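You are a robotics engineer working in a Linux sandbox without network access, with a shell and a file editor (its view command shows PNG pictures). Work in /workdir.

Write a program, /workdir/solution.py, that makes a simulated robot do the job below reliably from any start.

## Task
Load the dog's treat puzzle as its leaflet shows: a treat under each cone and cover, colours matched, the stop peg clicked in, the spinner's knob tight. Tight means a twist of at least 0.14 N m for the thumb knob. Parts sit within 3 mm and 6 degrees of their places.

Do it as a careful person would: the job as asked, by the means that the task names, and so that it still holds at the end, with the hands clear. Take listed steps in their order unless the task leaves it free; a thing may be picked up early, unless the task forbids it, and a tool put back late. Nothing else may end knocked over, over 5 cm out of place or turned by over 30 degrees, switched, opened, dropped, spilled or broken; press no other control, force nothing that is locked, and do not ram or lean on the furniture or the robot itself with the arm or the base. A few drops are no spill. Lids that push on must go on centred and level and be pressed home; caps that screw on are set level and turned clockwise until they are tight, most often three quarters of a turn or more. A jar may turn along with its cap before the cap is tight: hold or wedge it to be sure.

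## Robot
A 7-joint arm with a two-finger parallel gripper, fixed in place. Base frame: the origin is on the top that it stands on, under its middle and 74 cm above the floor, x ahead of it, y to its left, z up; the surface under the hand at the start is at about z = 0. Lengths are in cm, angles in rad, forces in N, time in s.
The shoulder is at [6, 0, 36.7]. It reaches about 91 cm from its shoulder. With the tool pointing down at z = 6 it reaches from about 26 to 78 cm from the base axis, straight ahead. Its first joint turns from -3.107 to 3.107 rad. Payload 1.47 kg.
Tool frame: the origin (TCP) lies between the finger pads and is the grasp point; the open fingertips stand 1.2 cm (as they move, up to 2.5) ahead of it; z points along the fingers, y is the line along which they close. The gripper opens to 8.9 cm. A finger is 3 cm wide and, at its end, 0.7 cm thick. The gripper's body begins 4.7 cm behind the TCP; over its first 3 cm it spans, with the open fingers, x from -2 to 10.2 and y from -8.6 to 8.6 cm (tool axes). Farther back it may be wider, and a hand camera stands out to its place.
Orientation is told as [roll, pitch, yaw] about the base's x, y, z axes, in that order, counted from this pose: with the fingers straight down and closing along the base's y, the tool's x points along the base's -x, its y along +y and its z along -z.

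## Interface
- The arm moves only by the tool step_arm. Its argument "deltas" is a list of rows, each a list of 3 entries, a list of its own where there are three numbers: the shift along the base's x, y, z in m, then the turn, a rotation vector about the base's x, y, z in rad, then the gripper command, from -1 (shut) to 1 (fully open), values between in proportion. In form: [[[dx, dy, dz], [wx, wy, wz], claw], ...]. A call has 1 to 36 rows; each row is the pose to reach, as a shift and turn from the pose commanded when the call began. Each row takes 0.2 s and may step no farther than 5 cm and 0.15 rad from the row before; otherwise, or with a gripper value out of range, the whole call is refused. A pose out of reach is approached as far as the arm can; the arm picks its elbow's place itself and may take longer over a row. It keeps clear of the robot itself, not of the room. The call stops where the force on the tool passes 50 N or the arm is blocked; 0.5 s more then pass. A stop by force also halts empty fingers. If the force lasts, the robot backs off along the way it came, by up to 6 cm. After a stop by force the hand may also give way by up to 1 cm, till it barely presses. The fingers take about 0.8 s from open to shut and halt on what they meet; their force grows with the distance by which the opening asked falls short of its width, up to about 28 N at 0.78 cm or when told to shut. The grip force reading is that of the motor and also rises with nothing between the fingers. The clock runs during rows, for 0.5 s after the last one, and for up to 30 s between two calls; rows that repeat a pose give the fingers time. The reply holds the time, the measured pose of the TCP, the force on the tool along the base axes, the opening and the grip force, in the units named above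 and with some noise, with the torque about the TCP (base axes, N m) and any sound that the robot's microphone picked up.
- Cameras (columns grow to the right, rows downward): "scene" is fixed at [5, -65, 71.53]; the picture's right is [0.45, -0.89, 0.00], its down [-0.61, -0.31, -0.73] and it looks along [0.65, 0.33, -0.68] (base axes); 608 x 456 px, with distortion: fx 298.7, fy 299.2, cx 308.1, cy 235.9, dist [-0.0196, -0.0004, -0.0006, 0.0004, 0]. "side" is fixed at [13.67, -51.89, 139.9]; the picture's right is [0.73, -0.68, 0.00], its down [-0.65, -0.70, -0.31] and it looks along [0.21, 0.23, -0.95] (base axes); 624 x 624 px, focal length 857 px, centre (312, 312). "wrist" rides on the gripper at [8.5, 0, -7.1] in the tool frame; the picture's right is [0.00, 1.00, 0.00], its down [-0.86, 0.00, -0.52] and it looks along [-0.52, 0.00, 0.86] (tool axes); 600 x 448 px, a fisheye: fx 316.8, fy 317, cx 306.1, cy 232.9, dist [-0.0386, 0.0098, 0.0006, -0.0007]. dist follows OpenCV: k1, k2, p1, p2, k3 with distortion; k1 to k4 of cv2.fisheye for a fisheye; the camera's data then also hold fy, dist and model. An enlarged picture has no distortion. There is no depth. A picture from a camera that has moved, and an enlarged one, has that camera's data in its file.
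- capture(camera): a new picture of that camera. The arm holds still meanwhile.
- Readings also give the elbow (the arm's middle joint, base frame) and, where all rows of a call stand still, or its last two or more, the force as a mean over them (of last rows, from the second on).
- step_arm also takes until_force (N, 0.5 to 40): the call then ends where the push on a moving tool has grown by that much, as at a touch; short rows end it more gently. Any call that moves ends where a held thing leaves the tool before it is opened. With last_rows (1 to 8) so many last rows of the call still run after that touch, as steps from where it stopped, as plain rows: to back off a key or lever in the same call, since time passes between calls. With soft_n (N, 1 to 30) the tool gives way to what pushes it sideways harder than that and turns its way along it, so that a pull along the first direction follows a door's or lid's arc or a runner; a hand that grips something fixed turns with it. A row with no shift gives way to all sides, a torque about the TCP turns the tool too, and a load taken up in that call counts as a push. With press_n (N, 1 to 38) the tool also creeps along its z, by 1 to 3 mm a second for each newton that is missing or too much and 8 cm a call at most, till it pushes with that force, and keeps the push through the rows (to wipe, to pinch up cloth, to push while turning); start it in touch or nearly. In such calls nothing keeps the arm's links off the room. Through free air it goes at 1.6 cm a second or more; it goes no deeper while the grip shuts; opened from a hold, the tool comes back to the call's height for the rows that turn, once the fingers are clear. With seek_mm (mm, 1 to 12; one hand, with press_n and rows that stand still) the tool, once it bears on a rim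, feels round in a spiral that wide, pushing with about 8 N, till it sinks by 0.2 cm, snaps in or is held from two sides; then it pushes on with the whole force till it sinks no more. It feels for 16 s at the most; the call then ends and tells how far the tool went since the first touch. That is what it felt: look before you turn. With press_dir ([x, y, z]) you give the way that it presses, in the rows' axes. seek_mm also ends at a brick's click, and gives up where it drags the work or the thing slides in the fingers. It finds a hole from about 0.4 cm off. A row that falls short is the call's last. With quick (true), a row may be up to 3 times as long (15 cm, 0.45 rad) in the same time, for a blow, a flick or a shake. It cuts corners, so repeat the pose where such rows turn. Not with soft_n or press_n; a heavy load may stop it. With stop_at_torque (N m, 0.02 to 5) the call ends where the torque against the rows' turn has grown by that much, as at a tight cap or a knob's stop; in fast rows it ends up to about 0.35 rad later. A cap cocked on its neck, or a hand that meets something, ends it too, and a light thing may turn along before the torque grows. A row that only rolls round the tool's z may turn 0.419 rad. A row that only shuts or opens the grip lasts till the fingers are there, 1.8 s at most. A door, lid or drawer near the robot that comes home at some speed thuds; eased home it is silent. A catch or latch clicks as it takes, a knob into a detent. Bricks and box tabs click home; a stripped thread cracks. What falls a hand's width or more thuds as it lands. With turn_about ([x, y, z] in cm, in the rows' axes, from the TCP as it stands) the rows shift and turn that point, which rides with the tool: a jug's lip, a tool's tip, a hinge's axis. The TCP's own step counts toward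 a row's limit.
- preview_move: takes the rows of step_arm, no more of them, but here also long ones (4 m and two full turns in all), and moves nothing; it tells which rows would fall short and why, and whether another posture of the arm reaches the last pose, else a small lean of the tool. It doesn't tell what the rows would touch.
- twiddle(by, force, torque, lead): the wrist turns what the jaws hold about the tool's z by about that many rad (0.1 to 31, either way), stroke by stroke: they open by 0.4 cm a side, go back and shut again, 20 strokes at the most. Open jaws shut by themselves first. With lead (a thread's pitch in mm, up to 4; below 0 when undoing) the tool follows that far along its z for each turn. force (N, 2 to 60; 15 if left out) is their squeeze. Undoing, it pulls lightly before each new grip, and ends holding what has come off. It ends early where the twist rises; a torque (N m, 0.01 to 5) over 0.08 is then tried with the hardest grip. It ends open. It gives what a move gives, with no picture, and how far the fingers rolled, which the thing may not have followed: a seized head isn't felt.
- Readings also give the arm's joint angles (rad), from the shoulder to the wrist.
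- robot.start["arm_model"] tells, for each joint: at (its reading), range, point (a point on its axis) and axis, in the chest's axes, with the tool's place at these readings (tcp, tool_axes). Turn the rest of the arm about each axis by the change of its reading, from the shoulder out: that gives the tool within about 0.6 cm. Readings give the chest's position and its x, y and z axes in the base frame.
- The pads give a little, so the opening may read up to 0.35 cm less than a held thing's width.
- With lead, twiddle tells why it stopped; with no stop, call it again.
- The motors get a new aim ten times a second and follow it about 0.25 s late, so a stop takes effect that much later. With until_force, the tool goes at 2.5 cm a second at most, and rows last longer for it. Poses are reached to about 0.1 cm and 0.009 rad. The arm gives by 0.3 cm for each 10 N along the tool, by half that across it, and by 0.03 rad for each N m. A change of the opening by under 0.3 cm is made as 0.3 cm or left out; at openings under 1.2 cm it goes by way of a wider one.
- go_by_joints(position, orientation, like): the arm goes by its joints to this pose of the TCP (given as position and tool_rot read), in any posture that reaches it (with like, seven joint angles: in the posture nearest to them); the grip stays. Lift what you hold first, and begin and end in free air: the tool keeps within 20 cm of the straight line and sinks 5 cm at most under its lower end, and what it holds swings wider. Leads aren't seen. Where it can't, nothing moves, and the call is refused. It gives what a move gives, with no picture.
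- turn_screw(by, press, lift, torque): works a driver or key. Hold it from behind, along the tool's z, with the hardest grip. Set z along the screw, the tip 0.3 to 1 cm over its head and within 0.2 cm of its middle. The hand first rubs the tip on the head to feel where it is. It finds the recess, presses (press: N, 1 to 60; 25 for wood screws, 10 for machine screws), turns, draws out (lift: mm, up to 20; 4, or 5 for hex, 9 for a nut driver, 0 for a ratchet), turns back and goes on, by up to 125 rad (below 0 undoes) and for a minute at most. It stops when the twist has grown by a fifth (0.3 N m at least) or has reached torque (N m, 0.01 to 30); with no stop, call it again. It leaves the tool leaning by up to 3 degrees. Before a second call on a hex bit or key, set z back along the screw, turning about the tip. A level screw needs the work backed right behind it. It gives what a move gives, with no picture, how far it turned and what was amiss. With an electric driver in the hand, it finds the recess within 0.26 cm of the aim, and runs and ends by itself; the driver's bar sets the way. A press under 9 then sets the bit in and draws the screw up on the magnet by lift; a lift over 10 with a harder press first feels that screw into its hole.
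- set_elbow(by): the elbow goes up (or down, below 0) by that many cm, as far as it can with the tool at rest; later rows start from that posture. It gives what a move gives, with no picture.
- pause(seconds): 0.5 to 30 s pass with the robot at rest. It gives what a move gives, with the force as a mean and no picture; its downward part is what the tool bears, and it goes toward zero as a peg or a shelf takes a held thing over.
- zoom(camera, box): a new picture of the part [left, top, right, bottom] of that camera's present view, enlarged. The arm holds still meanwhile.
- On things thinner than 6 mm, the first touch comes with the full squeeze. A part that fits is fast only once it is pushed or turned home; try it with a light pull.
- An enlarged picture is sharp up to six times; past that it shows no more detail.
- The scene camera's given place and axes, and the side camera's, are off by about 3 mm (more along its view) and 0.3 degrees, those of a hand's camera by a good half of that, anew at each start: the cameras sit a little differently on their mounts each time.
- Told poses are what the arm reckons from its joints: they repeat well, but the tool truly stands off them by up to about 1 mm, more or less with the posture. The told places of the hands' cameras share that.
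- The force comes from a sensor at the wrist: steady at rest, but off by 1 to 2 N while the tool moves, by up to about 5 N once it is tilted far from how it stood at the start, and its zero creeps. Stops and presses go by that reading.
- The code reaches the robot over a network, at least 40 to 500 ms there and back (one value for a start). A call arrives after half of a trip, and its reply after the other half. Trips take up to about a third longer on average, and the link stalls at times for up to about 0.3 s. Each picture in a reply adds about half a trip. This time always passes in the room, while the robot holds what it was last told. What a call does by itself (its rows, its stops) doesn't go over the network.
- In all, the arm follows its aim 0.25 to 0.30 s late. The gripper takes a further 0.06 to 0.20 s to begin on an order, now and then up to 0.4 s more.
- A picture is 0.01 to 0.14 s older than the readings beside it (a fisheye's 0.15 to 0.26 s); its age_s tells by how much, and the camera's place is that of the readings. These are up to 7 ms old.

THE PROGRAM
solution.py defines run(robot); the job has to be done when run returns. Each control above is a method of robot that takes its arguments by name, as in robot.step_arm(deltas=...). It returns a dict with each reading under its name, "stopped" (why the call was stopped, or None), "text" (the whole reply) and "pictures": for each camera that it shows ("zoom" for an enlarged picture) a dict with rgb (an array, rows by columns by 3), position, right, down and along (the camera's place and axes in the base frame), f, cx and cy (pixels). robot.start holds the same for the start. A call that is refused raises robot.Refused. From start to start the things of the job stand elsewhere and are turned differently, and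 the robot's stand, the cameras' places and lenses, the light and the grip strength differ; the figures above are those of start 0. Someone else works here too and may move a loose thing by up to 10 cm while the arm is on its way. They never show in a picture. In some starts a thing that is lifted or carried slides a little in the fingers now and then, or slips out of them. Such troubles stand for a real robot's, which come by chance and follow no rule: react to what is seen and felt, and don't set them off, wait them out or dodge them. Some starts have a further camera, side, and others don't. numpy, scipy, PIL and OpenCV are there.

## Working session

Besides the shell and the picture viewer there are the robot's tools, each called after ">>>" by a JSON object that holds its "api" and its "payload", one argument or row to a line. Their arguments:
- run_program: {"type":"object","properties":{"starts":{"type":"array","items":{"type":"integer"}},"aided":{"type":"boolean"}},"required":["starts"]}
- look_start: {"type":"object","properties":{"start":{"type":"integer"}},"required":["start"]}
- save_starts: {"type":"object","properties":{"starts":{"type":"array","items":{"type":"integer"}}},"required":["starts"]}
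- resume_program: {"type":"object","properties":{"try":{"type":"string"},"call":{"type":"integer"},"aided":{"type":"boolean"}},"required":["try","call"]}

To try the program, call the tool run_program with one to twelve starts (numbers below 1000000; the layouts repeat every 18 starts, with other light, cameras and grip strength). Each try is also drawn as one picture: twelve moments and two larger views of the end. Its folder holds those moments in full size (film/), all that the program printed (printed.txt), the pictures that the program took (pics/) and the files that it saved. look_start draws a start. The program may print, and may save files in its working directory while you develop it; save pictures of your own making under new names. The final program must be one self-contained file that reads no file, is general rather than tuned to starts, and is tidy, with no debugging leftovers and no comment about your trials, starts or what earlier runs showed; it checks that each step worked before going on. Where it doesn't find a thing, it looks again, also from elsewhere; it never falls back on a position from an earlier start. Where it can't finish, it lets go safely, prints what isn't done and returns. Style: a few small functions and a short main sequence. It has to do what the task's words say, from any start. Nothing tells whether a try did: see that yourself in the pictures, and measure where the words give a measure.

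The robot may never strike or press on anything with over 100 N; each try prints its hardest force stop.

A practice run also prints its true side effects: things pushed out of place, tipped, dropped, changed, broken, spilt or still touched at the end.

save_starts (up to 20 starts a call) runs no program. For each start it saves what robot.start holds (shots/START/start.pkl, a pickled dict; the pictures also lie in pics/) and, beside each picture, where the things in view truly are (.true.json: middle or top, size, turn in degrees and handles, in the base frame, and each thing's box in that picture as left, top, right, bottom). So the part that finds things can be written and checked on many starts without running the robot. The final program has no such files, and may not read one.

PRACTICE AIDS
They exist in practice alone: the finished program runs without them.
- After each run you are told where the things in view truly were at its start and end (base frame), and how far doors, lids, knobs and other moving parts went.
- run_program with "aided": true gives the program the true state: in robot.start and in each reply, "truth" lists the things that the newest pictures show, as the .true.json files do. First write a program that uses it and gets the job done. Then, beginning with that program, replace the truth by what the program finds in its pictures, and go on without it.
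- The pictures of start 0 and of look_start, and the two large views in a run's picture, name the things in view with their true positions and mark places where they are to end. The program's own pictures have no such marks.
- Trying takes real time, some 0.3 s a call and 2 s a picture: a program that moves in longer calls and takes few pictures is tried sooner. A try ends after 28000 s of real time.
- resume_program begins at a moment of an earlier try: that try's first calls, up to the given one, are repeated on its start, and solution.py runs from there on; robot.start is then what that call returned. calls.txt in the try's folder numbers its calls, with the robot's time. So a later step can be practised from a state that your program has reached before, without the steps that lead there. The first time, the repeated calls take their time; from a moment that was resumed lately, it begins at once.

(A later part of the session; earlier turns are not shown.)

>>> {"api": "run_program", "payload": {
  "starts": [6,7,8,9,10,11],
  "aided": true
}}

```text
start 6: the program ran to its end; ended at 3157 s after 1232 calls; force stops 1, the hardest at 50 N; side effects: none; picture: runs/043_start6/film.png
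truly, at the start (base frame, cm): puzzle board middle [56.9, -13.2, 2.8], turned -41.0 degrees; liver treat middle [27.3, -14.3, 0.8], turned -11.0 degrees; liver treat middle [37.9, 6.2, 0.8], turned 15.0 degrees; liver treat middle [24.7, 1.4, 0.8], turned 64.0 degrees; liver treat middle [34.7, -16.8, 0.8], turned 82.0 degrees; liver treat middle [30.6, -7.9, 0.8], turned 147.0 degrees; wooden cone middle [43.2, 12.4, 2.6], turned -52.0 degrees; wooden cone middle [32.5, 14.8, 2.6], turned -84.0 degrees; wooden cone middle [44.7, 4.2, 2.6], turned -53.0 degrees; sliding cover middle [64.9, -47.3, 1.7], turned -41.0 degrees; sliding cover middle [64.8, -35.8, 1.7], turned -36.0 degrees; bone spinner middle [78.2, -28.4, 0.8], turned -46.0 degrees; stop peg middle [69.7, -32.2, 1.6], turned -44.0 degrees; thumb knob middle [72.4, -44.8, 1.4], turned -72.0 degrees; puzzle leaflet middle [73.5, 7.8, 13.3], turned -44.0 degrees
truly, at the end (base frame, cm): puzzle board middle [56.3, -13.6, 2.8], turned -40.0 degrees; liver treat middle [58.8, -6.7, 1.7], turned 2.0 degrees; liver treat middle [52.0, -0.8, 1.7], turned -43.0 degrees; liver treat middle [49.4, -16.0, 1.7], turned 114.0 degrees; liver treat middle [43.6, -10.8, 1.7], turned 141.0 degrees; liver treat middle [51.8, -8.1, 1.7], turned 129.0 degrees; wooden cone middle [51.9, -1.0, 5.3], turned -72.0 degrees; wooden cone middle [58.8, -6.7, 5.3], turned -148.0 degrees; wooden cone middle [51.8, -8.1, 5.3], turned -72.0 degrees; sliding cover middle [43.5, -10.8, 4.4], turned -40.0 degrees; sliding cover middle [50.9, -17.1, 4.4], turned -40.0 degrees; bone spinner middle [65.7, -15.6, 3.5], turned -68.0 degrees; stop peg middle [56.2, -21.7, 3.1], turned 26.0 degrees; thumb knob middle [65.7, -15.7, 5.8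], turned -136.0 degrees; puzzle leaflet middle [73.5, 7.8, 13.3], turned -44.0 degrees
Attempt 1 failed: the treat slipped out of the fingers.
Attempt 1 failed: the treat slipped out of the fingers.
Attempt 1 failed: the stop peg has not clicked in.
Attempt 1 failed: the blue cone slipped out of the fingers.
Attempt 1 failed: the thumb knob slipped out of the fingers.
Attempt 1 failed: no green cover was found.
Attempt 2 failed: no green cover was found.
Attempt 3 failed: no green cover was found.
Attempt 4 failed: no green cover was found.
Attempt 5 failed: no green cover was found.
Attempt 6 failed: no green cover was found.
Stopped: the green cover could not be put in its place.
Not in place: green cover, blue cone, spinner.

start 7: the program ran to its end; ended at 1444 s after 607 calls; force stops 0; side effects: none; picture: runs/043_start7/film.png
truly, at the start (base frame, cm): puzzle board middle [49.3, -19.5, 2.8], turned -53.0 degrees; liver treat middle [33.2, -6.5, 0.8], turned -56.0 degrees; liver treat middle [27.1, -11.4, 0.8], turned 9.0 degrees; liver treat middle [28.0, 11.4, 0.8], turned 30.0 degrees; liver treat middle [34.7, -0.6, 0.8], turned 88.0 degrees; liver treat middle [25.6, -1.3, 0.8], turned 142.0 degrees; wooden cone middle [39.4, 13.4, 2.6], turned -72.0 degrees; wooden cone middle [31.3, 18.6, 2.6], turned -27.0 degrees; wooden cone middle [41.1, 3.3, 2.6], turned -43.0 degrees; sliding cover middle [69.4, -44.3, 1.7], turned -51.0 degrees; sliding cover middle [59.4, -40.7, 1.7], turned -41.0 degrees; bone spinner middle [78.8, -29.1, 0.8], turned -20.0 degrees; stop peg middle [63.9, -34.5, 1.6], turned -37.0 degrees; thumb knob middle [74.3, -37.5, 1.4], turned -29.0 degrees
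truly, at the end (base frame, cm): puzzle board middle [49.4, -19.4, 2.8], turned -53.0 degrees; liver treat middle [53.9, -13.0, 1.7], turned -55.0 degrees; liver treat middle [46.0, -13.2, 1.7], turned 10.0 degrees; liver treat middle [42.3, -20.3, 1.7], turned -1.0 degrees; liver treat middle [37.4, -13.8, 1.7], turned 121.0 degrees; liver treat middle [47.8, -6.1, 1.7], turned 139.0 degrees; wooden cone middle [47.8, -6.1, 5.3], turned -109.0 degrees; wooden cone middle [53.3, -13.3, 5.3], turned 148.0 degrees; wooden cone middle [46.0, -13.1, 5.3], turned -73.0 degrees; sliding cover middle [37.4, -13.9, 4.4], turned -53.0 degrees; sliding cover middle [42.3, -20.4, 4.4], turned -52.0 degrees; bone spinner middle [58.1, -23.4, 3.5], turned 124.0 degrees; stop peg middle [47.6, -27.3, 3.1], turned -171.0 degrees; thumb knob middle [58.1, -23.5, 5.8], turned 164.0 degrees; puzzle leaflet middle [74.1, 2.7, 13.3], turned -42.0 degrees
Attempt 1 failed: the treat slipped out of the fingers.
Attempt 1 failed: the yellow cover slipped out of the fingers.
Attempt 1 failed: the stop peg slipped out of the fingers.
Attempt 1 failed: the blue cone slipped out of the fingers.
Attempt 1 failed: the thumb knob slipped out of the fingers.

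start 8: the program ran to its end; ended at 1573 s after 610 calls; force stops 0; side effects: none; picture: runs/043_start8/film.png
truly, at the start (base frame, cm): puzzle board middle [50.2, -17.6, 2.8], turned -46.0 degrees; liver treat middle [31.6, -19.7, 0.8], turned -13.0 degrees; liver treat middle [19.5, -11.2, 0.8], turned 4.0 degrees; liver treat middle [25.3, 3.9, 0.8], turned 4.0 degrees; liver treat middle [43.6, 4.4, 0.8], turned 67.0 degrees; liver treat middle [29.1, -7.6, 0.8], turned 96.0 degrees; wooden cone middle [35.6, 13.2, 2.6], turned -33.0 degrees; wooden cone middle [24.2, 13.2, 2.6], turned -47.0 degrees; wooden cone middle [48.7, 9.5, 2.6], turned -69.0 degrees; sliding cover middle [66.5, -48.7, 1.7], turned -14.0 degrees; sliding cover middle [64.8, -36.2, 1.7], turned -43.0 degrees; bone spinner middle [81.8, -21.7, 0.8], turned -53.0 degrees; stop peg middle [67.7, -28.7, 1.6], turned -43.0 degrees; thumb knob middle [74.7, -24.1, 1.4], turned -53.0 degrees; puzzle leaflet middle [68.6, 14.3, 13.3], turned -37.0 degrees
truly, at the end (base frame, cm): puzzle board middle [50.2, -17.6, 2.8], turned -46.0 degrees; liver treat middle [47.1, -4.6, 1.7], turned -27.0 degrees; liver treat middle [53.3, -11.2, 1.7], turned 21.0 degrees; liver treat middle [46.2, -11.8, 1.7], turned -4.0 degrees; liver treat middle [37.6, -13.4, 1.7], turned 96.0 degrees; liver treat middle [43.2, -19.4, 1.7], turned 151.0 degrees; wooden cone middle [47.0, -4.6, 5.3], turned -59.0 degrees; wooden cone middle [53.3, -11.1, 5.3], turned -171.0 degrees; wooden cone middle [46.2, -11.7, 5.3], turned -100.0 degrees; sliding cover middle [37.7, -13.7, 4.4], turned -46.0 degrees; sliding cover middle [43.3, -19.4, 4.4], turned -45.0 degrees; bone spinner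 middle [59.4, -20.5, 3.5], turned -49.0 degrees; stop peg middle [49.4, -25.7, 3.1], turned 32.0 degrees; thumb knob middle [59.4, -20.6, 5.8], turned 30.0 degrees; puzzle leaflet middle [68.6, 14.3, 13.3], turned -37.0 degrees
Attempt 1 failed: the yellow cover slipped out of the fingers.
Attempt 1 failed: the green cover slipped out of the fingers.
Attempt 1 failed: the blue cone slipped out of the fingers.

start 9: the program ran to its end; ended at 12 s after 8 calls; force stops 0; side effects: none; picture: runs/043_start9/film.png
truly, at the start (base frame, cm): puzzle board middle [45.1, -13.6, 2.8], turned 142.0 degrees; liver treat middle [65.8, -8.5, 0.8], turned 149.0 degrees; liver treat middle [76.7, -18.8, 0.8], turned -164.0 degrees; liver treat middle [77.1, -33.2, 0.8], turned -127.0 degrees; liver treat middle [62.6, -25.6, 0.8], turned -97.0 degrees; liver treat middle [71.5, -25.4, 0.8], turned -37.0 degrees; wooden cone middle [59.6, -45.9, 2.6], turned 156.0 degrees; wooden cone middle [72.6, -43.8, 2.6], turned 124.0 degrees; wooden cone middle [62.1, -35.2, 2.6], turned 153.0 degrees; sliding cover middle [27.4, 17.3, 1.7], turned 128.0 degrees; sliding cover middle [46.8, 14.2, 1.7], turned 97.0 degrees; bone spinner middle [20.3, -0.1, 0.8], turned 150.0 degrees; stop peg middle [29.7, 7.7, 1.6], turned 155.0 degrees; thumb knob middle [34.8, 13.1, 1.4], turned 142.0 degrees; puzzle leaflet middle [30.1, -34.2, 13.3], turned 133.0 degrees
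truly, at the end (base frame, cm): puzzle board middle [45.1, -13.6, 2.8], turned 142.0 degrees; liver treat middle [65.8, -8.5, 0.8], turned 149.0 degrees; liver treat middle [76.7, -18.8, 0.8], turned -164.0 degrees; liver treat middle [77.1, -33.2, 0.8], turned -127.0 degrees; liver treat middle [62.6, -25.6, 0.8], turned -97.0 degrees; liver treat middle [71.5, -25.4, 0.8], turned -37.0 degrees; wooden cone middle [59.6, -45.9, 2.6], turned 156.0 degrees; wooden cone middle [72.6, -43.8, 2.6], turned 124.0 degrees; wooden cone middle [62.1, -35.2, 2.6], turned 153.0 degrees; sliding cover middle [27.4, 17.3, 1.7], turned 128.0 degrees; sliding cover middle [46.8, 14.2, 1.7], turned 97.0 degrees; bone spinner middle [20.3, -0.1, 0.8], turned 150.0 degrees; stop peg middle [29.7, 7.7, 1.6], turned 155.0 degrees; thumb knob middle [34.8, 13.1, 1.4], turned 142.0 degrees; puzzle leaflet middle [30.1, -34.2, 13.3], turned 133.0 degrees
Stopped: the arm did not get to its goal.
Not in place: treat, treat, treat, treat, treat, yellow cover, green cover, stop peg, purple cone, blue cone, red cone, spinner, thumb knob.

start 10: the program ran to its end; ended at 2592 s after 1029 calls; force stops 0; side effects: none; picture: runs/043_start10/film.png
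truly, at the start (base frame, cm): puzzle board middle [47.8, 6.2, 2.8], turned 177.0 degrees; liver treat middle [55.2, 26.7, 0.8], turned -166.0 degrees; liver treat middle [73.4, 15.6, 0.8], turned -123.0 degrees; liver treat middle [84.4, 18.7, 0.8], turned -117.0 degrees; liver treat middle [68.3, 20.1, 0.8], turned -83.0 degrees; liver treat middle [78.3, 5.7, 0.8], turned 6.0 degrees; wooden cone middle [75.1, -5.7, 2.6], turned 149.0 degrees; wooden cone middle [84.6, 7.3, 2.6], turned -159.0 degrees; wooden cone middle [69.9, 2.7, 2.6], turned 161.0 degrees; sliding cover middle [16.8, 23.8, 1.7], turned 142.0 degrees; sliding cover middle [32.6, 24.2, 1.7], turned 154.0 degrees; bone spinner middle [20.2, -2.8, 0.8], turned -160.0 degrees; stop peg middle [21.8, 10.8, 1.6], turned 173.0 degrees; thumb knob middle [27.0, 14.9, 1.4], turned 158.0 degrees; puzzle leaflet middle [33.5, -24.0, 13.3], turned 175.0 degrees
truly, at the end (base frame, cm): puzzle board middle [47.8, 6.0, 2.8], turned 178.0 degrees; liver treat middle [59.0, -1.2, 1.7], turned 159.0 degrees; liver treat middle [51.6, 12.0, 1.7], turned -57.0 degrees; liver treat middle [54.9, 4.6, 1.7], turned -62.0 degrees; liver treat middle [50.0, -0.8, 1.7], turned -105.0 degrees; liver treat middle [59.6, 11.8, 1.7], turned 90.0 degrees; wooden cone middle [59.0, -1.3, 5.3], turned 75.0 degrees; wooden cone middle [50.0, -0.8, 5.3], turned -92.0 degrees; wooden cone middle [54.7, 4.6, 5.3], turned 169.0 degrees; sliding cover middle [59.4, 11.8, 4.4], turned 178.0 degrees; sliding cover middle [51.5, 12.1, 4.4], turned 177.0 degrees; bone spinner middle [39.1, 1.8, 3.5], turned 23.0 degrees; stop peg middle [42.8, 12.4, 3.1], turned 39.0 degrees; thumb knob middle [39.1, 1.9, 5.8], turned -9.0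 degrees
Attempt 1 failed: the stop peg slipped out of the fingers.
Attempt 2 failed: the stop peg did not go down to its seat.
Attempt 1 failed: the red cone slipped out of the fingers.
Attempt 1 failed: the spinner slipped out of the fingers.
Attempt 1 failed: the thumb knob slipped out of the fingers.
Attempt 1 failed: the arm did not get to its goal.
Attempt 2 failed: the arm did not get to its goal.
Attempt 3 failed: the arm did not get to its goal.
Attempt 4 failed: the arm did not get to its goal.
Attempt 5 failed: the arm did not get to its goal.
Attempt 6 failed: the arm did not get to its goal.
Stopped: the spinner could not be put in its place.
Not in place: spinner.

start 11: the program ran to its end; ended at 2326 s after 887 calls; force stops 0; side effects: none; picture: runs/043_start11/film.png
truly, at the start (base frame, cm): puzzle board middle [46.4, -12.2, 2.8], turned 119.0 degrees; liver treat middle [69.1, -20.7, 0.8], turned 112.0 degrees; liver treat middle [73.2, -16.0, 0.8], turned 146.0 degrees; liver treat middle [79.8, -18.7, 0.8], turned -176.0 degrees; liver treat middle [62.4, -28.4, 0.8], turned -77.0 degrees; liver treat middle [74.3, -28.6, 0.8], turned -39.0 degrees; wooden cone middle [63.1, -42.1, 2.6], turned 120.0 degrees; wooden cone middle [70.3, -38.2, 2.6], turned 164.0 degrees; wooden cone middle [57.8, -36.6, 2.6], turned 167.0 degrees; sliding cover middle [38.9, 22.1, 1.7], turned 143.0 degrees; sliding cover middle [31.7, 10.6, 1.7], turned 113.0 degrees; bone spinner middle [19.9, -1.3, 0.8], turned 121.0 degrees; stop peg middle [29.8, 3.4, 1.6], turned 148.0 degrees; thumb knob middle [23.2, 12.9, 1.4], turned 151.0 degrees; puzzle leaflet middle [29.0, -33.2, 13.3], turned 138.0 degrees
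truly, at the end (base frame, cm): puzzle board middle [46.4, -12.2, 2.8], turned 119.0 degrees; liver treat middle [57.6, -19.3, 1.7], turned 170.0 degrees; liver treat middle [56.8, -19.3, 3.2], turned 135.0 degrees; liver treat middle [48.9, -18.9, 1.7], turned 105.0 degrees; liver treat middle [53.5, -12.3, 1.7], turned 13.0 degrees; liver treat middle [57.0, -20.2, 4.8], turned 24.0 degrees; wooden cone middle [63.1, -42.1, 2.6], turned 120.0 degrees; wooden cone middle [70.3, -38.2, 2.6], turned 164.0 degrees; wooden cone middle [57.8, -36.6, 2.6], turned 167.0 degrees; sliding cover middle [38.9, 22.1, 1.7], turned 143.0 degrees; sliding cover middle [31.7, 10.6, 1.7], turned 113.0 degrees; bone spinner middle [19.9, -1.3, 0.8], turned 121.0 degrees; stop peg middle [29.8, 3.4, 1.6], turned 148.0 degrees; thumb knob middle [23.2, 12.9, 1.4], turned 151.0 degrees; puzzle leaflet middle [29.0, -33.2, 13.3], turned 138.0 degrees
Attempt 1 failed: the treat slipped out of the fingers.
Attempt 1 failed: the treat is not in its place.
Attempt 2 failed: no treat was found.
Attempt 3 failed: no treat was found.
Attempt 4 failed: no treat was found.
Attempt 5 failed: no treat was found.
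Attempt 6 failed: no treat was found.
Stopped: the treat could not be put in its place.
Not in place: treat, treat, treat, yellow cover, green cover, stop peg, purple cone, blue cone, red cone, spinner, thumb knob.
```

```bash
cd /workdir; ls; wc -l src/*
```

```text
bak
base.py
board_views.pkl
build.sh
log.txt
main.py
part_views.pkl
pics
q.txt
runs
shots
solution.py
src
start0
tools
  227 src/1_shapes.py
  424 src/2_vision.py
  187 src/3_motion.py
  243 src/4_plan.py
  555 src/5_job.py
   99 src/dbg.py
   32 src/x_drop.py
   39 src/x_job.py
   18 src/x_reach.py
   11 src/x_res.py
    9 src/x_t.py
 1844 total
```

```bash
cd /workdir; cat src/5_job.py
```

```text
# ---------------------------------------------------------------- looking about

SEARCH = [(26, 0), (-26, 0), (0, 0), (24, -18), (-24, -18), (0, -22), (42, 0), (-42, 0), (28, 18), (-28, 18)]  # board frame


class Scout:
    """The hand, what it holds and what its camera has told of the table."""

    def __init__(self, robot):
        self.robot, self.hand, self.scene = robot, Hand(robot), Scene()
        self.load = None  # the held thing, with its pose in the tool frame
        self.lost = {}  # where a kind of part went missing

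    def grips(self, kind):
        return kind.width - kind.squeeze + 0.08 < self.hand.gap < kind.width + 0.5 and self.hand.reply["grasp_force"] > 1.5

    def feel_load(self):
        if self.load and not self.grips(self.load.kind):
            kind, self.load = self.load.kind, None
            self.lost[kind] = self.hand.pose[:3, 3]
            raise Trouble(f"the {kind.name} slipped out of the fingers")

    def travel(self, goal):
        hand = self.hand
        for wound in (2.7 if self.load else 1.45, 2.7, np.inf):
            way = self.scene.route(hand, goal, self.load, wound)
            if way is None:
                self.regroup(goal)
            else:
                hand.follow(way)
            self.feel_load()
            if hand.at(goal, 0.6):
                return
        raise Trouble("the arm did not get to its goal")

    def regroup(self, goal):
        """Go high up, and there into the posture from which the arm comes down to this goal with ease."""
        hand, scene = self.hand, self.scene
        above = [0 if scene.board is None else posture(scene.board)[0], 42, 35]
        turns = product((hand.posture[3], 0, -1.5, 1.5), (hand.posture[4], 0), [0])
        ways = (scene.route(hand, pose_at([*above, *turn]), self.load) for turn in turns)
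        way = next(filter(None, ways), None)
        if way is None or not hand.follow(way):
            raise Trouble("there is no free way for the arm")
        rise = sweep([posture(goal), np.append(above, posture(goal)[3:])]) or [goal]
        hand.swing(rise[-1], trace(easy_joints(goal[None])[0], [rise])[0][-1])

    def look_at(self, point, distance, heading=0.0, lean=0.45):
        self.travel(self.scene.viewpoint(point, distance, self.hand.gap, heading, lean))
        return self.hand.look()

    def on_board(self, spots):
        return list(apply(self.scene.board, [[*spot, BOARD_TOP] for spot in spots]))

    def find_the_board(self, views, bearings):
        """Find the board in these pictures, or else from high up at these bearings."""
        while views or bearings:
            if not views:
                self.travel(pose_at([bearings.pop(0), 42, 33, 0, -0.5, 0]))
                views = [self.hand.look()]
            board = find_board(views.pop(0))
            if board is not None:
                self.scene.board = board
                return
        raise Trouble("the board was not found")

    def survey(self):
        """Find the board, the leaflet and the parts, and how the camera sits on the hand."""
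        hand, scene, start = self.hand, self.scene, self.robot.start
        views = [View(start["pictures"]["scene"]), hand.view(start)]
        hand.straight(raised(hand.pose, max(0, 33 - hand.pose[2, 3])))
        self.find_the_board(views, [hand.posture[0], 0, -0.6, 0.6])
        views = [self.look_at(point, 40) for point in self.on_board([(0, 3), (27, 0), (-27, 0)])]
        scene.board = fit(views, BOARD_MODEL, scene.board, ON_TABLE, (1.5, 0.8, 0.4)).pose
        scene.leaflet = find_leaflet(views, scene.board).pose
        close = [self.look_at(self.on_board([(0, 0)])[0], 24, heading, 0) for heading in (-1.6, 0, 1.6)]
        hand.mount, scene.board = calibrate(close, scene.board)
        for view in views:
            view.pose = view.told @ hand.mount
            self.notice(view)
        for heading, point in product((-1.2, 1.2), self.on_board(SEARCH[:2])):
            if any(scene.lacks(kind) for kind in KINDS):
                self.notice(self.look_at(point, 32, heading, 0.15))
        scene.homes = [thing.pose[:3, 3] for thing in scene.loose]

    def notice(self, view):
        """Bring the list of things that stand on the table up to date with a picture."""
        scene = self.scene
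        fixed = scene.bodies(BOARD_SOLIDS) + [STAND[0].points, apply(scene.leaflet, EASEL)]
        fixed += [body for thing in scene.things() if thing.pose[2, 3] > 0.5 for body in thing.bodies()]
        covered = view.hidden | view.paint(fixed, 0.2)

        def plain(kind, pose):
            pixels = view.project(apply(pose, kind.points))
            return np.mean(view.lookup(covered, pixels, True)) < 0.2 and view.scale(pose[:3, 3]) > 5.5

        scene.loose = [thing for thing in scene.loose
                       if not plain(thing.kind, thing.pose) or has_colour(view, thing.kind, thing.pose)]
        for kind in KINDS:
            for found in detect(view, kind, covered):
                x, y, _ = apply(inv(scene.board), found.pose[:3, 3])[0]
                if abs(x) < 58 and abs(y) < 40 and plain(kind, found.pose):
                    scene.add(Thing(kind, found.pose, (0.15 - found.error) * min(view.scale(found.pose[:3, 3]), 8)))

    def inspect(self, kind, point):
        """Look from three sides for a part near this point, however it lies."""
        hand, scene, point = self.hand, self.scene, np.append(point[:2], 2.0)
        self.travel(raised(hand.pose, 1))
        hand.set_gap(FULL_GAP)
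        known = [body for thing in scene.things() if thing.kind is kind for body in thing.bodies()]
        views = [self.look_at(point, 26, heading, lean) for heading, lean in ((-1.2, 0.1), (1.2, 0.1), (0, 1.0))]
        for view in views:
            self.notice(view)
        known += [body for thing in scene.things() if thing.kind is not kind for body in thing.bodies()]
        known += scene.bodies(PATCHES.get(kind.colour, [])) + [apply(scene.leaflet, EASEL)]
        rings = RING_SOLIDS.get(kind.colour, [])
        views = [view.without(known, 0.2).without(scene.bodies(rings), 0) for view in views]
        pose = find_anyhow(views, kind, point, scene.floor, [scene.board @ frame(*ring.at, BOARD_TOP) for ring in rings])
        if pose is not None:
            scene.add(Thing(kind, pose, SURE))

    def locate(self, kind):
        """The loose parts of this kind, the best seen first; looks for one that went missing, or if none is known."""
        points = self.on_board(SEARCH)
        if kind in self.lost:
            last_seen = self.lost.pop(kind)
            self.inspect(kind, last_seen)
            points.sort(key=lambda point: np.linalg.norm(point - last_seen))
        while not (things := [thing for thing in self.scene.loose if thing.kind is kind]):
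            if not points:
                raise Trouble(f"no {kind.name} was found")
            self.inspect(kind, points.pop(0))
        return sorted(things, key=lambda thing: -thing.quality)

    def miss(self, thing):
        self.scene.loose = [other for other in self.scene.loose if other is not thing]
        self.lost[thing.kind] = thing.middle()

    def measure(self, view, thing, share=0.0):
        """The pose of a thing in a close view, or None if it isn't about where it should be, or less than this
        share of its outline is seen."""
        kind, eye, scene = thing.kind, view.pose[:3, 3], self.scene
        nearer = [body for other in scene.things() if apart(other.pose, thing.pose) > 1 for body in other.bodies()
                  if np.linalg.norm(other.middle() - eye) < np.linalg.norm(thing.middle() - eye)]
        on_board = scene.floor(kind, thing.pose[:3, 3]) > 0
        view = view.without(nearer + scene.bodies(RAILS + ([] if on_board else [SLAB])))
        sunk = max(0, BOARD_TOP - thing.pose[2, 3]) if on_board and tilt_of(thing.pose) < UPRIGHT else 0
        ring = scene.bodies(solid for solid in RING_SOLIDS.get(kind.colour, []) if apart(scene.board @ frame(*solid.at), thing.pose) < 2)
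        turns = (0, np.pi / 2) if kind in COVERS and thing.quality < SURE else (0,)
        found = min((fit_part([view], kind, thing.pose @ frame(yaw=turn), sunk, ring) for turn in turns),
                    key=lambda found: found.error)
        cocked = ring and apart(fit_part([view.without(ring, 0)], kind, thing.pose).pose, thing.pose) > 0.45
        return found.pose if found.shows(kind) and found.share > share and has_colour(view, kind, found.pose) and not cocked else None

    def check_board(self, view, part):
        """Place the board anew by a close view that also shows this part; finds it again if it has been moved."""
        view = view.without([body for thing in [*self.scene.things(), part] for body in thing.bodies()])
        found = fit([view], BOARD_MODEL, self.scene.board, (0.3, 0.3, 0.03, 0, 0, 0.015), (0.8, 0.4, 0.2, 0.12))
        if found.share > 0.5 and found.hits > 30:
            self.scene.board = frame(*found.pose[:2, 3], 0, yaw_of(found.pose))
            return True
        self.find_the_board([], [posture(self.scene.board)[0] + turn for turn in (0, 0.4, -0.4)])
        return False

    def sight(self, goal, share=0.0):
        """The pose of a part that stands at or near its goal, or None if three close looks don't show it."""
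        for heading in (None, 1.6, -1.6):
            point = apply(self.scene.board, goal.middle())[0]
            view = self.look_at(point, 20, heading, 0 if goal.kind in CONES else 0.5)
            if self.check_board(view, Thing(goal.kind, self.scene.board @ goal.pose)):
                seen = self.measure(view, Thing(goal.kind, self.scene.board @ goal.pose, SURE), share)
                if seen is not None:
                    return seen
        return None

    def confirm(self, goal, slack=None):
        """See that a part sits at its goal; gives its pose."""
        seen, wanted = self.sight(goal), self.scene.board @ goal.pose
        if seen is None:
            self.miss(Thing(goal.kind, wanted))
        elif np.any(np.abs([*(inv(wanted) @ seen)[:2, 3], yaw_of(inv(wanted) @ seen)]) > (slack or goal.kind.slack)):
            self.scene.add(Thing(goal.kind, seen, SURE))
        else:
            return seen
        raise Trouble(f"the {goal.kind.name} is not in its place")

    def review(self):
        """Look again at the fitted parts that lie open, and strike out any that has been disturbed."""
        fitted = self.scene.fitted
        for goal in list(fitted):
            if goal.kind is not TREAT or sum(apart(goal.pose, other.pose) < 1 for other in fitted) == 1:
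                fitted.remove(goal)
                with suppress(Trouble):
                    self.confirm(goal)
                    fitted.append(goal)

    def started(self, goal, reach=(0.7, 0.7)):
        """The loose part that already stands at this goal, within that reach along the board's x and y, or None."""
        if self.scene.lacks(goal.kind) and (seen := self.sight(goal, 0.92)) is not None:
            self.scene.add(Thing(goal.kind, seen, SURE))
            self.lost.pop(goal.kind, None)
        for thing in self.locate(goal.kind):
            spot = apply(inv(self.scene.board @ goal.pose), thing.pose[:3, 3])[0]
            if tilt_of(thing.pose) < UPRIGHT and np.all(abs(spot[:2]) < reach):
                return thing
        return None


# ---------------------------------------------------------------- handling

ASIDES = [(0, 0, 0)] + [radius * frame(yaw=np.radians(first + turn))[:3, 0]  # where a hole is felt for
                        for radius, first in ((0.18, 0), (0.32, 30)) for turn in (0, 180, 60, 240, 120, 300)]


class Worker(Scout):
    def reach_for(self, thing, grasp):
        """Put the open fingers round a thing; tells whether that worked, and else backs off."""
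        if grasp is None:
            self.miss(thing)
            raise Trouble(f"there is no way to grip the {thing.kind.name}")
        hand, planned, grip = self.hand, thing.pose, inv(thing.pose) @ grasp
        hand.set_gap(thing.kind.width + OPEN)
        self.travel(backed(grasp, APPROACH))
        seen = self.measure(hand.look(), thing)
        if seen is None:
            self.miss(thing)
            return False
        thing.pose, thing.quality = seen, SURE
        if apart(planned, seen) > 1.2 or np.linalg.norm(offset(planned, seen)[1]) > 0.3:
            return False
        grasp = seen @ grip
        hand.straight(backed(grasp, 4.5))
        hand.weigh()
        if hand.straight(grasp, 0.5, until_force=4):
            return True
        hand.straight(backed(grasp, APPROACH))
        self.miss(thing)
        return False

    def grip(self, thing, grasp):
        """Close the fingers on a thing; tells whether they hold it, and else backs off."""
        hand, kind, planned = self.hand, thing.kind, thing.pose
        if not self.reach_for(thing, grasp):
            return False
        hand.set_gap(kind.width - kind.squeeze)
        if not self.grips(kind):
            hand.set_gap(kind.width + OPEN)
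            hand.straight(backed(hand.pose, APPROACH))
            self.miss(thing)
            return False
        self.load = Thing(kind, inv(grasp) @ planned)  # the fingers centre it between them
        self.load.pose[[0, 2], 3] = (inv(hand.pose) @ thing.pose)[[0, 2], 3]
        self.scene.loose.remove(thing)
        return True

    def lift(self, goal):
        """Lift the load to this tool pose; it is let go if it sticks or slips."""
        if not self.hand.pull(goal) or not self.grips(self.load.kind):
            self.miss(self.let_go())

    def pick(self, thing, grasp):
        """Take a thing up: along its own axis if it may stand in a hole or on the post."""
        if self.grip(thing, grasp):
            on_board = self.scene.floor(thing.kind, thing.middle()) > 0
            axis = thing.pose[:3, 2] if tilt_of(thing.pose) < 0.8 else np.array([0, 0, 1])
            self.lift(shifted(self.hand.pose, LIFT * axis) if on_board else backed(self.hand.pose, LIFT))
        return self.load is not None

    def poke(self, point, stroke):
        """Set the shut fingertips at a point and push along a level stroke; tells whether there was room for that."""
        hand, tool = self.hand, self.scene.touch_pose(point, [(lean, 0) for lean in LEANS[::2]], unit(stroke))
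        if tool is not None:
            hand.set_gap(0)
            self.travel(raised(tool, 4))
            if hand.straight(tool, 0.3, until_force=3):
                hand.straight(shifted(tool, stroke), 0.15, until_force=3)
            hand.straight(raised(hand.pose, 5))
        return tool is not None

    def shove(self, thing):
        """Push a thing that can't be gripped where it lies towards more room."""
        middle = thing.middle()
        for way, height in product(self.scene.ways_out(thing), (-0.3, 0.3, 0.8)):
            behind = ((np.vstack(thing.bodies()) - middle) @ way).min() - 1.3
            if self.poke(middle + behind * way + [0, 0, height], 3.2 * way):
                break
        self.miss(thing)

    def bring(self, places, hover):
        """Hold the load over the handiest of these poses on the board, lined up by eye; gives the tool's pose for it."""
        hand, scene = self.hand, self.scene
        for _ in range(4):
            costs = scene.place_costs(scene.board @ places, inv(self.load.pose), self.load)
            if costs.min() == np.inf:
                return None
            place = places[costs.argmin()]
            self.travel(raised(scene.board @ place @ inv(self.load.pose), hover))
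            self.check_board(hand.look(), Thing(self.load.kind, hand.pose @ self.load.pose))
            tool = scene.board @ place @ inv(self.load.pose)
            if hand.at(raised(tool, hover), 0.6):
                return tool
        raise Trouble(f"the {self.load.kind.name} could not be lined up")

    def fetch(self, kind, poses, hover=2.5, steepest=np.inf):
        """Take a part and hold it over one of these poses. One that has fallen over, or that can't be gripped as it
        must be, is first stood on a handier place."""
        scene = self.scene
        places = (np.array(poses)[:, None] @ kind.turns).reshape(-1, 4, 4)
        for _ in range(8):
            if self.load:
                self.put_aside()
            things = self.locate(kind)
            grasps = ((thing, scene.grasp(thing, scene.board @ places, steepest)) for thing in things if tilt_of(thing.pose) < UPRIGHT)
            thing, grasp = next(((thing, grasp) for thing, grasp in grasps if grasp is not None), (things[0], None))
            if grasp is not None:
                if self.pick(thing, grasp) and (tool := self.bring(places, hover)) is not None:
                    return tool
            elif (grasp := scene.any_grasp(thing)) is not None:
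                self.pick(thing, grasp)
            else:
                self.shove(thing)
        raise Trouble(f"the {kind.name} could not be picked up")

    def insert(self, tool, start, rim, depth):
        """Feel the load into its hole or onto its post. It is in once it is `depth` lower than where it bears on the
        rim, which is `rim` over its seat, or more if it has slid in the fingers."""
        hand = self.hand
        for aside in ASIDES:
            rim = max(rim, self.lower(shifted(tool, aside), start))
            height = hand.settle() - tool[2, 3]
            self.feel_load()
            if height < rim - depth:
                return
            hand.pull(raised(hand.pose, max(start - height, 0.5)))
        raise Trouble(f"the {self.load.kind.name} did not go down to its seat")

    def lower(self, tool, start=1.2, end=-0.3):
        """Bring the tool down until it touches; gives its height over that pose."""
        hand = self.hand
        hand.straight(raised(tool, min(start, hand.pose[2, 3] - tool[2, 3])), 1.0)
        self.feel_load()
        hand.weigh()
        hand.straight(raised(tool, end), 0.15, until_force=3)
        self.feel_load()
        return hand.pose[2, 3] - tool[2, 3]

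    def let_go(self):
        """Open the fingers and lift them clear; gives the thing as it was left."""
        hand, kind = self.hand, self.load.kind
        thing = Thing(kind, hand.pose @ self.load.pose, SURE)
        hand.set_gap(kind.width + LET_GO)
        self.load = None
        hand.straight(raised(hand.pose, 5))
        return thing

    def set_down(self, tool):
        """Put the load on a flat place; gives it as it was left."""
        self.lower(tool, end=-0.5)
        thing = self.let_go()
        if tilt_of(thing.pose) < UPRIGHT:
            point = thing.middle()
            thing.pose = frame(*point[:2], self.scene.floor(thing.kind, point), yaw_of(thing.pose))
            self.scene.loose.append(thing)
        else:
            self.miss(thing)
        return thing

    def put_aside(self):
        tool = self.scene.rest(self.load)
        self.travel(raised(tool, 2.5))
        self.set_down(tool)

    def free_the_hand(self):
        """Put down what the hand still holds."""
        if self.load:
            self.lift(raised(self.hand.pose, LIFT))
        if self.load:
            self.put_aside()

    def touch(self, tool):
        """Set the shut fingertips down softly at this pose; gives their height over it."""
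        hand = self.hand
        hand.set_gap(0)
        self.travel(raised(tool, 4))
        hand.straight(raised(tool, 1.8))
        hand.straight(raised(tool, 0.7), 0.15, until_force=2)
        hand.weigh()
        if hand.at(raised(tool, 0.7), 0.2):
            hand.straight(raised(tool, -0.3), 0.028, until_force=1.5)
        return hand.pose[2, 3] - tool[2, 3]


# ---------------------------------------------------------------- the steps

DROPS = (1.6, 1.9, 2.2, 2.5, 2.8, 3.1, 3.8)  # from which a treat may fall into its well
IN_A_WELL = [(lean, 1.2 * lean) for lean in (0, -0.07, -0.14, -0.2, -0.27)]  # stances of the shut fingers
ON_THE_PEG = [(lean, 1.4 * np.sign(lean)) for lean in (0, -0.25, 0.25, -0.5, 0.5)]


def drop_treat(worker, goal):
    """Let a treat go as deep in its well as the fingers allow, and draw it to the middle with their tips."""
    hand, scene = worker.hand, worker.scene
    if fallen_in := worker.started(goal):
        scene.loose.remove(fallen_in)
    else:
        worker.lower(worker.fetch(TREAT, [raised(goal.pose, drop) for drop in DROPS], 3.0), end=0)
        worker.let_go()
    for _ in range(4):
        seen, well = worker.confirm(goal, 0.9), scene.board @ goal.pose
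        stroke = unit(well[:3, 3] - seen[:3, 3]) * min(apart(seen, well), 0.4)
        top = well[:3, 3] + [0, 0, TREAT.height]
        if apart(seen, well) < 0.2 or (tool := scene.touch_pose(top - stroke / 2, IN_A_WELL, unit(stroke))) is None:
            return
        if worker.touch(tool) < 0.2:
            hand.push(3)
            hand.follow([shifted(hand.pose, stroke * k / 5) for k in (1, 2, 3, 4, 5, 5)])
        hand.straight(raised(hand.pose, 5))


def slide_cover(worker, goal):
    """Lay a cover before the channel's mouth and push it in, loose between the fingers so that the rails guide it."""
    hand, scene, kind = worker.hand, worker.scene, goal.kind
    thing = (worker.started(goal, (MOUTH[0] - 1.5 - goal.pose[0, 3], 0.5))
             or worker.set_down(worker.fetch(kind, [frame(*MOUTH, BOARD_TOP)])))
    slots = scene.board @ goal.pose @ kind.turns
    if not worker.reach_for(thing, scene.grasp(thing, slots, headings=[np.pi / 2])):
        raise Trouble(f"the {kind.name} could not be reached")
    hand.set_gap(kind.width + 0.5)
    slot = min(slots, key=lambda slot: abs(wrap(yaw_of(slot) - yaw_of(thing.pose))))
    play = unit(slot[:3, 3] - thing.pose[:3, 3]) * (hand.gap - 2.05) / 2
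    hand.straight(shifted(slot @ inv(thing.pose) @ hand.pose, play), 0.5, until_force=3)
    hand.set_gap(kind.width + 1.3)
    hand.straight(raised(hand.pose, 5))
    scene.loose.remove(thing)
    worker.confirm(goal)


def press_peg(worker, peg):
    """Press on the top of a peg that stands at its hole; tells whether it is then home."""
    hand, scene = worker.hand, worker.scene
    scene.loose.remove(peg)
    home = frame(*peg.pose[:2, 3], PEG_FLOOR)
    tool, height = scene.touch_pose(raised(home, PEG.height)[:3, 3], ON_THE_PEG), 0.4
    if tool is not None:
        if worker.touch(tool) < 0.7:
            hand.press_home(tool[2, 3] - 0.2, hand.pose)
        height = hand.pose[2, 3] - tool[2, 3]
        hand.straight(raised(hand.pose, 5))
    if "snap" in hand.heard or height < 0.15:
        return True
    scene.loose.append(Thing(PEG, raised(home, height), SURE))
    return False


def click_peg(worker, goal):
    """Feel the peg into its hole and press it until it snaps in: on its top, if the grip isn't firm enough."""
    hand = worker.hand
    if "snap" not in hand.heard and not ((peg := worker.started(goal)) and press_peg(worker, peg)):
        tool = worker.fetch(PEG, [goal.pose], 3.2)
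        worker.insert(tool, 2.1, 1.1, 0.22)
        hand.press_home(tool[2, 3] + 0.1)
        worker.let_go()
        if "snap" not in hand.heard:
            worker.lost[PEG] = hand.pose[:3, 3]
            raise Trouble("the stop peg has not clicked in")
    worker.confirm(goal)


def seat_cone(worker, goal):
    """Stand a cone in its ring."""
    if fallen_in := worker.started(goal, 0.4):
        worker.scene.loose.remove(fallen_in)
    else:
        worker.insert(worker.fetch(goal.kind, [goal.pose], 2.8), 1.7, 0.75, 0.4)
        worker.let_go()
    worker.confirm(goal)


def set_spinner(worker, goal):
    """Put the spinner on its post; if it is there already, push it round by an end until it lies along the board."""
    if spinner := worker.started(goal, 0.4):
        turn = np.clip(wrap(yaw_of(worker.scene.board) - yaw_of(spinner.pose), np.pi), -0.5, 0.5)
        for end in (1, -1):
            way = np.sign(turn) * end * spinner.pose[:3, 1]
            if worker.poke(apply(spinner.pose, [4.6 * end, 0, 0.9])[0] - 3.3 * way, (0.5 + 4.6 * np.sin(abs(turn))) * way):
                break
        worker.scene.loose.remove(spinner)
    else:
        worker.insert(worker.fetch(BONE, [goal.pose], 4.5), 3.4, 1.6, 0.8)
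        worker.let_go()
    worker.confirm(goal)


def screw_knob(worker, goal):
    """Set the knob on the thread and turn it until the twist asked for is reached."""
    hand, scene = worker.hand, worker.scene
    if not (knob := worker.started(goal)):
        tool = worker.fetch(KNOB, [goal.pose], 3.2, steepest=0)
    elif worker.grip(knob, scene.grasp(knob, knob.pose[None], steepest=0)):
        tool = shifted(hand.pose, (scene.board @ goal.pose - knob.pose)[:3, 3])
    else:
        raise Trouble("the thumb knob could not be gripped again")
    worker.insert(tool, 2.0, 1.05, 0.2)
    for _ in range(5):
        stop = hand.read(worker.robot.twiddle(by=31, lead=1.25, torque=0.18))["stopped"]
        if stop:
            break
    tight = "torque asked for" in str(stop) and hand.pose[2, 3] < tool[2, 3] + 0.7
    thing = worker.let_go()
    if not tight:
        worker.miss(thing)
        raise Trouble("the thumb knob did not get tight")
    worker.confirm(goal)


STEPS = [(drop_treat, Thing(TREAT, frame(*well, WELL_FLOOR))) for well in WELLS]
STEPS += [(slide_cover, Thing(kind, frame(*SLOTS[kind.colour], BOARD_TOP))) for kind in COVERS]
STEPS += [(click_peg, Thing(PEG, frame(*PEG_HOLE, PEG_FLOOR)))]
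STEPS += [(seat_cone, Thing(kind, frame(*RINGS[kind.colour], BOARD_TOP))) for kind in CONES]
STEPS += [(set_spinner, Thing(BONE, frame(*POST, BOARD_TOP))), (screw_knob, Thing(KNOB, frame(*POST, POST_SHOULDER)))]


def steps_left(worker):
    return [(action, goal) for action, goal in STEPS if goal not in worker.scene.fitted]


def carry_out(worker, action, goal):
    """Do a step in up to six attempts; tells whether the first one did it."""
    for attempt in range(6):
        try:
            worker.free_the_hand()
            action(worker, goal)
            worker.scene.fitted.append(goal)
            return attempt == 0
        except (Trouble, worker.robot.Refused) as trouble:
            print(f"Attempt {attempt + 1} failed: {trouble}.")
    raise Trouble(f"the {goal.kind.name} could not be put in its place")


def run(robot):
    worker = Worker(robot)
    try:
        worker.survey()
        for _ in range(len(STEPS) + 8):
            if (steps := steps_left(worker)) and (not carry_out(worker, *steps[0]) or len(steps) == 1):
                worker.review()
    except (Trouble, robot.Refused) as trouble:
        print(f"Stopped: {trouble}.")
        with suppress(Trouble, robot.Refused):
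            worker.free_the_hand()
    worker.hand.straight(raised(worker.hand.pose, 8))
    if steps := steps_left(worker):
        print(f"Not in place: {', '.join(goal.kind.name for _, goal in steps)}.")
```

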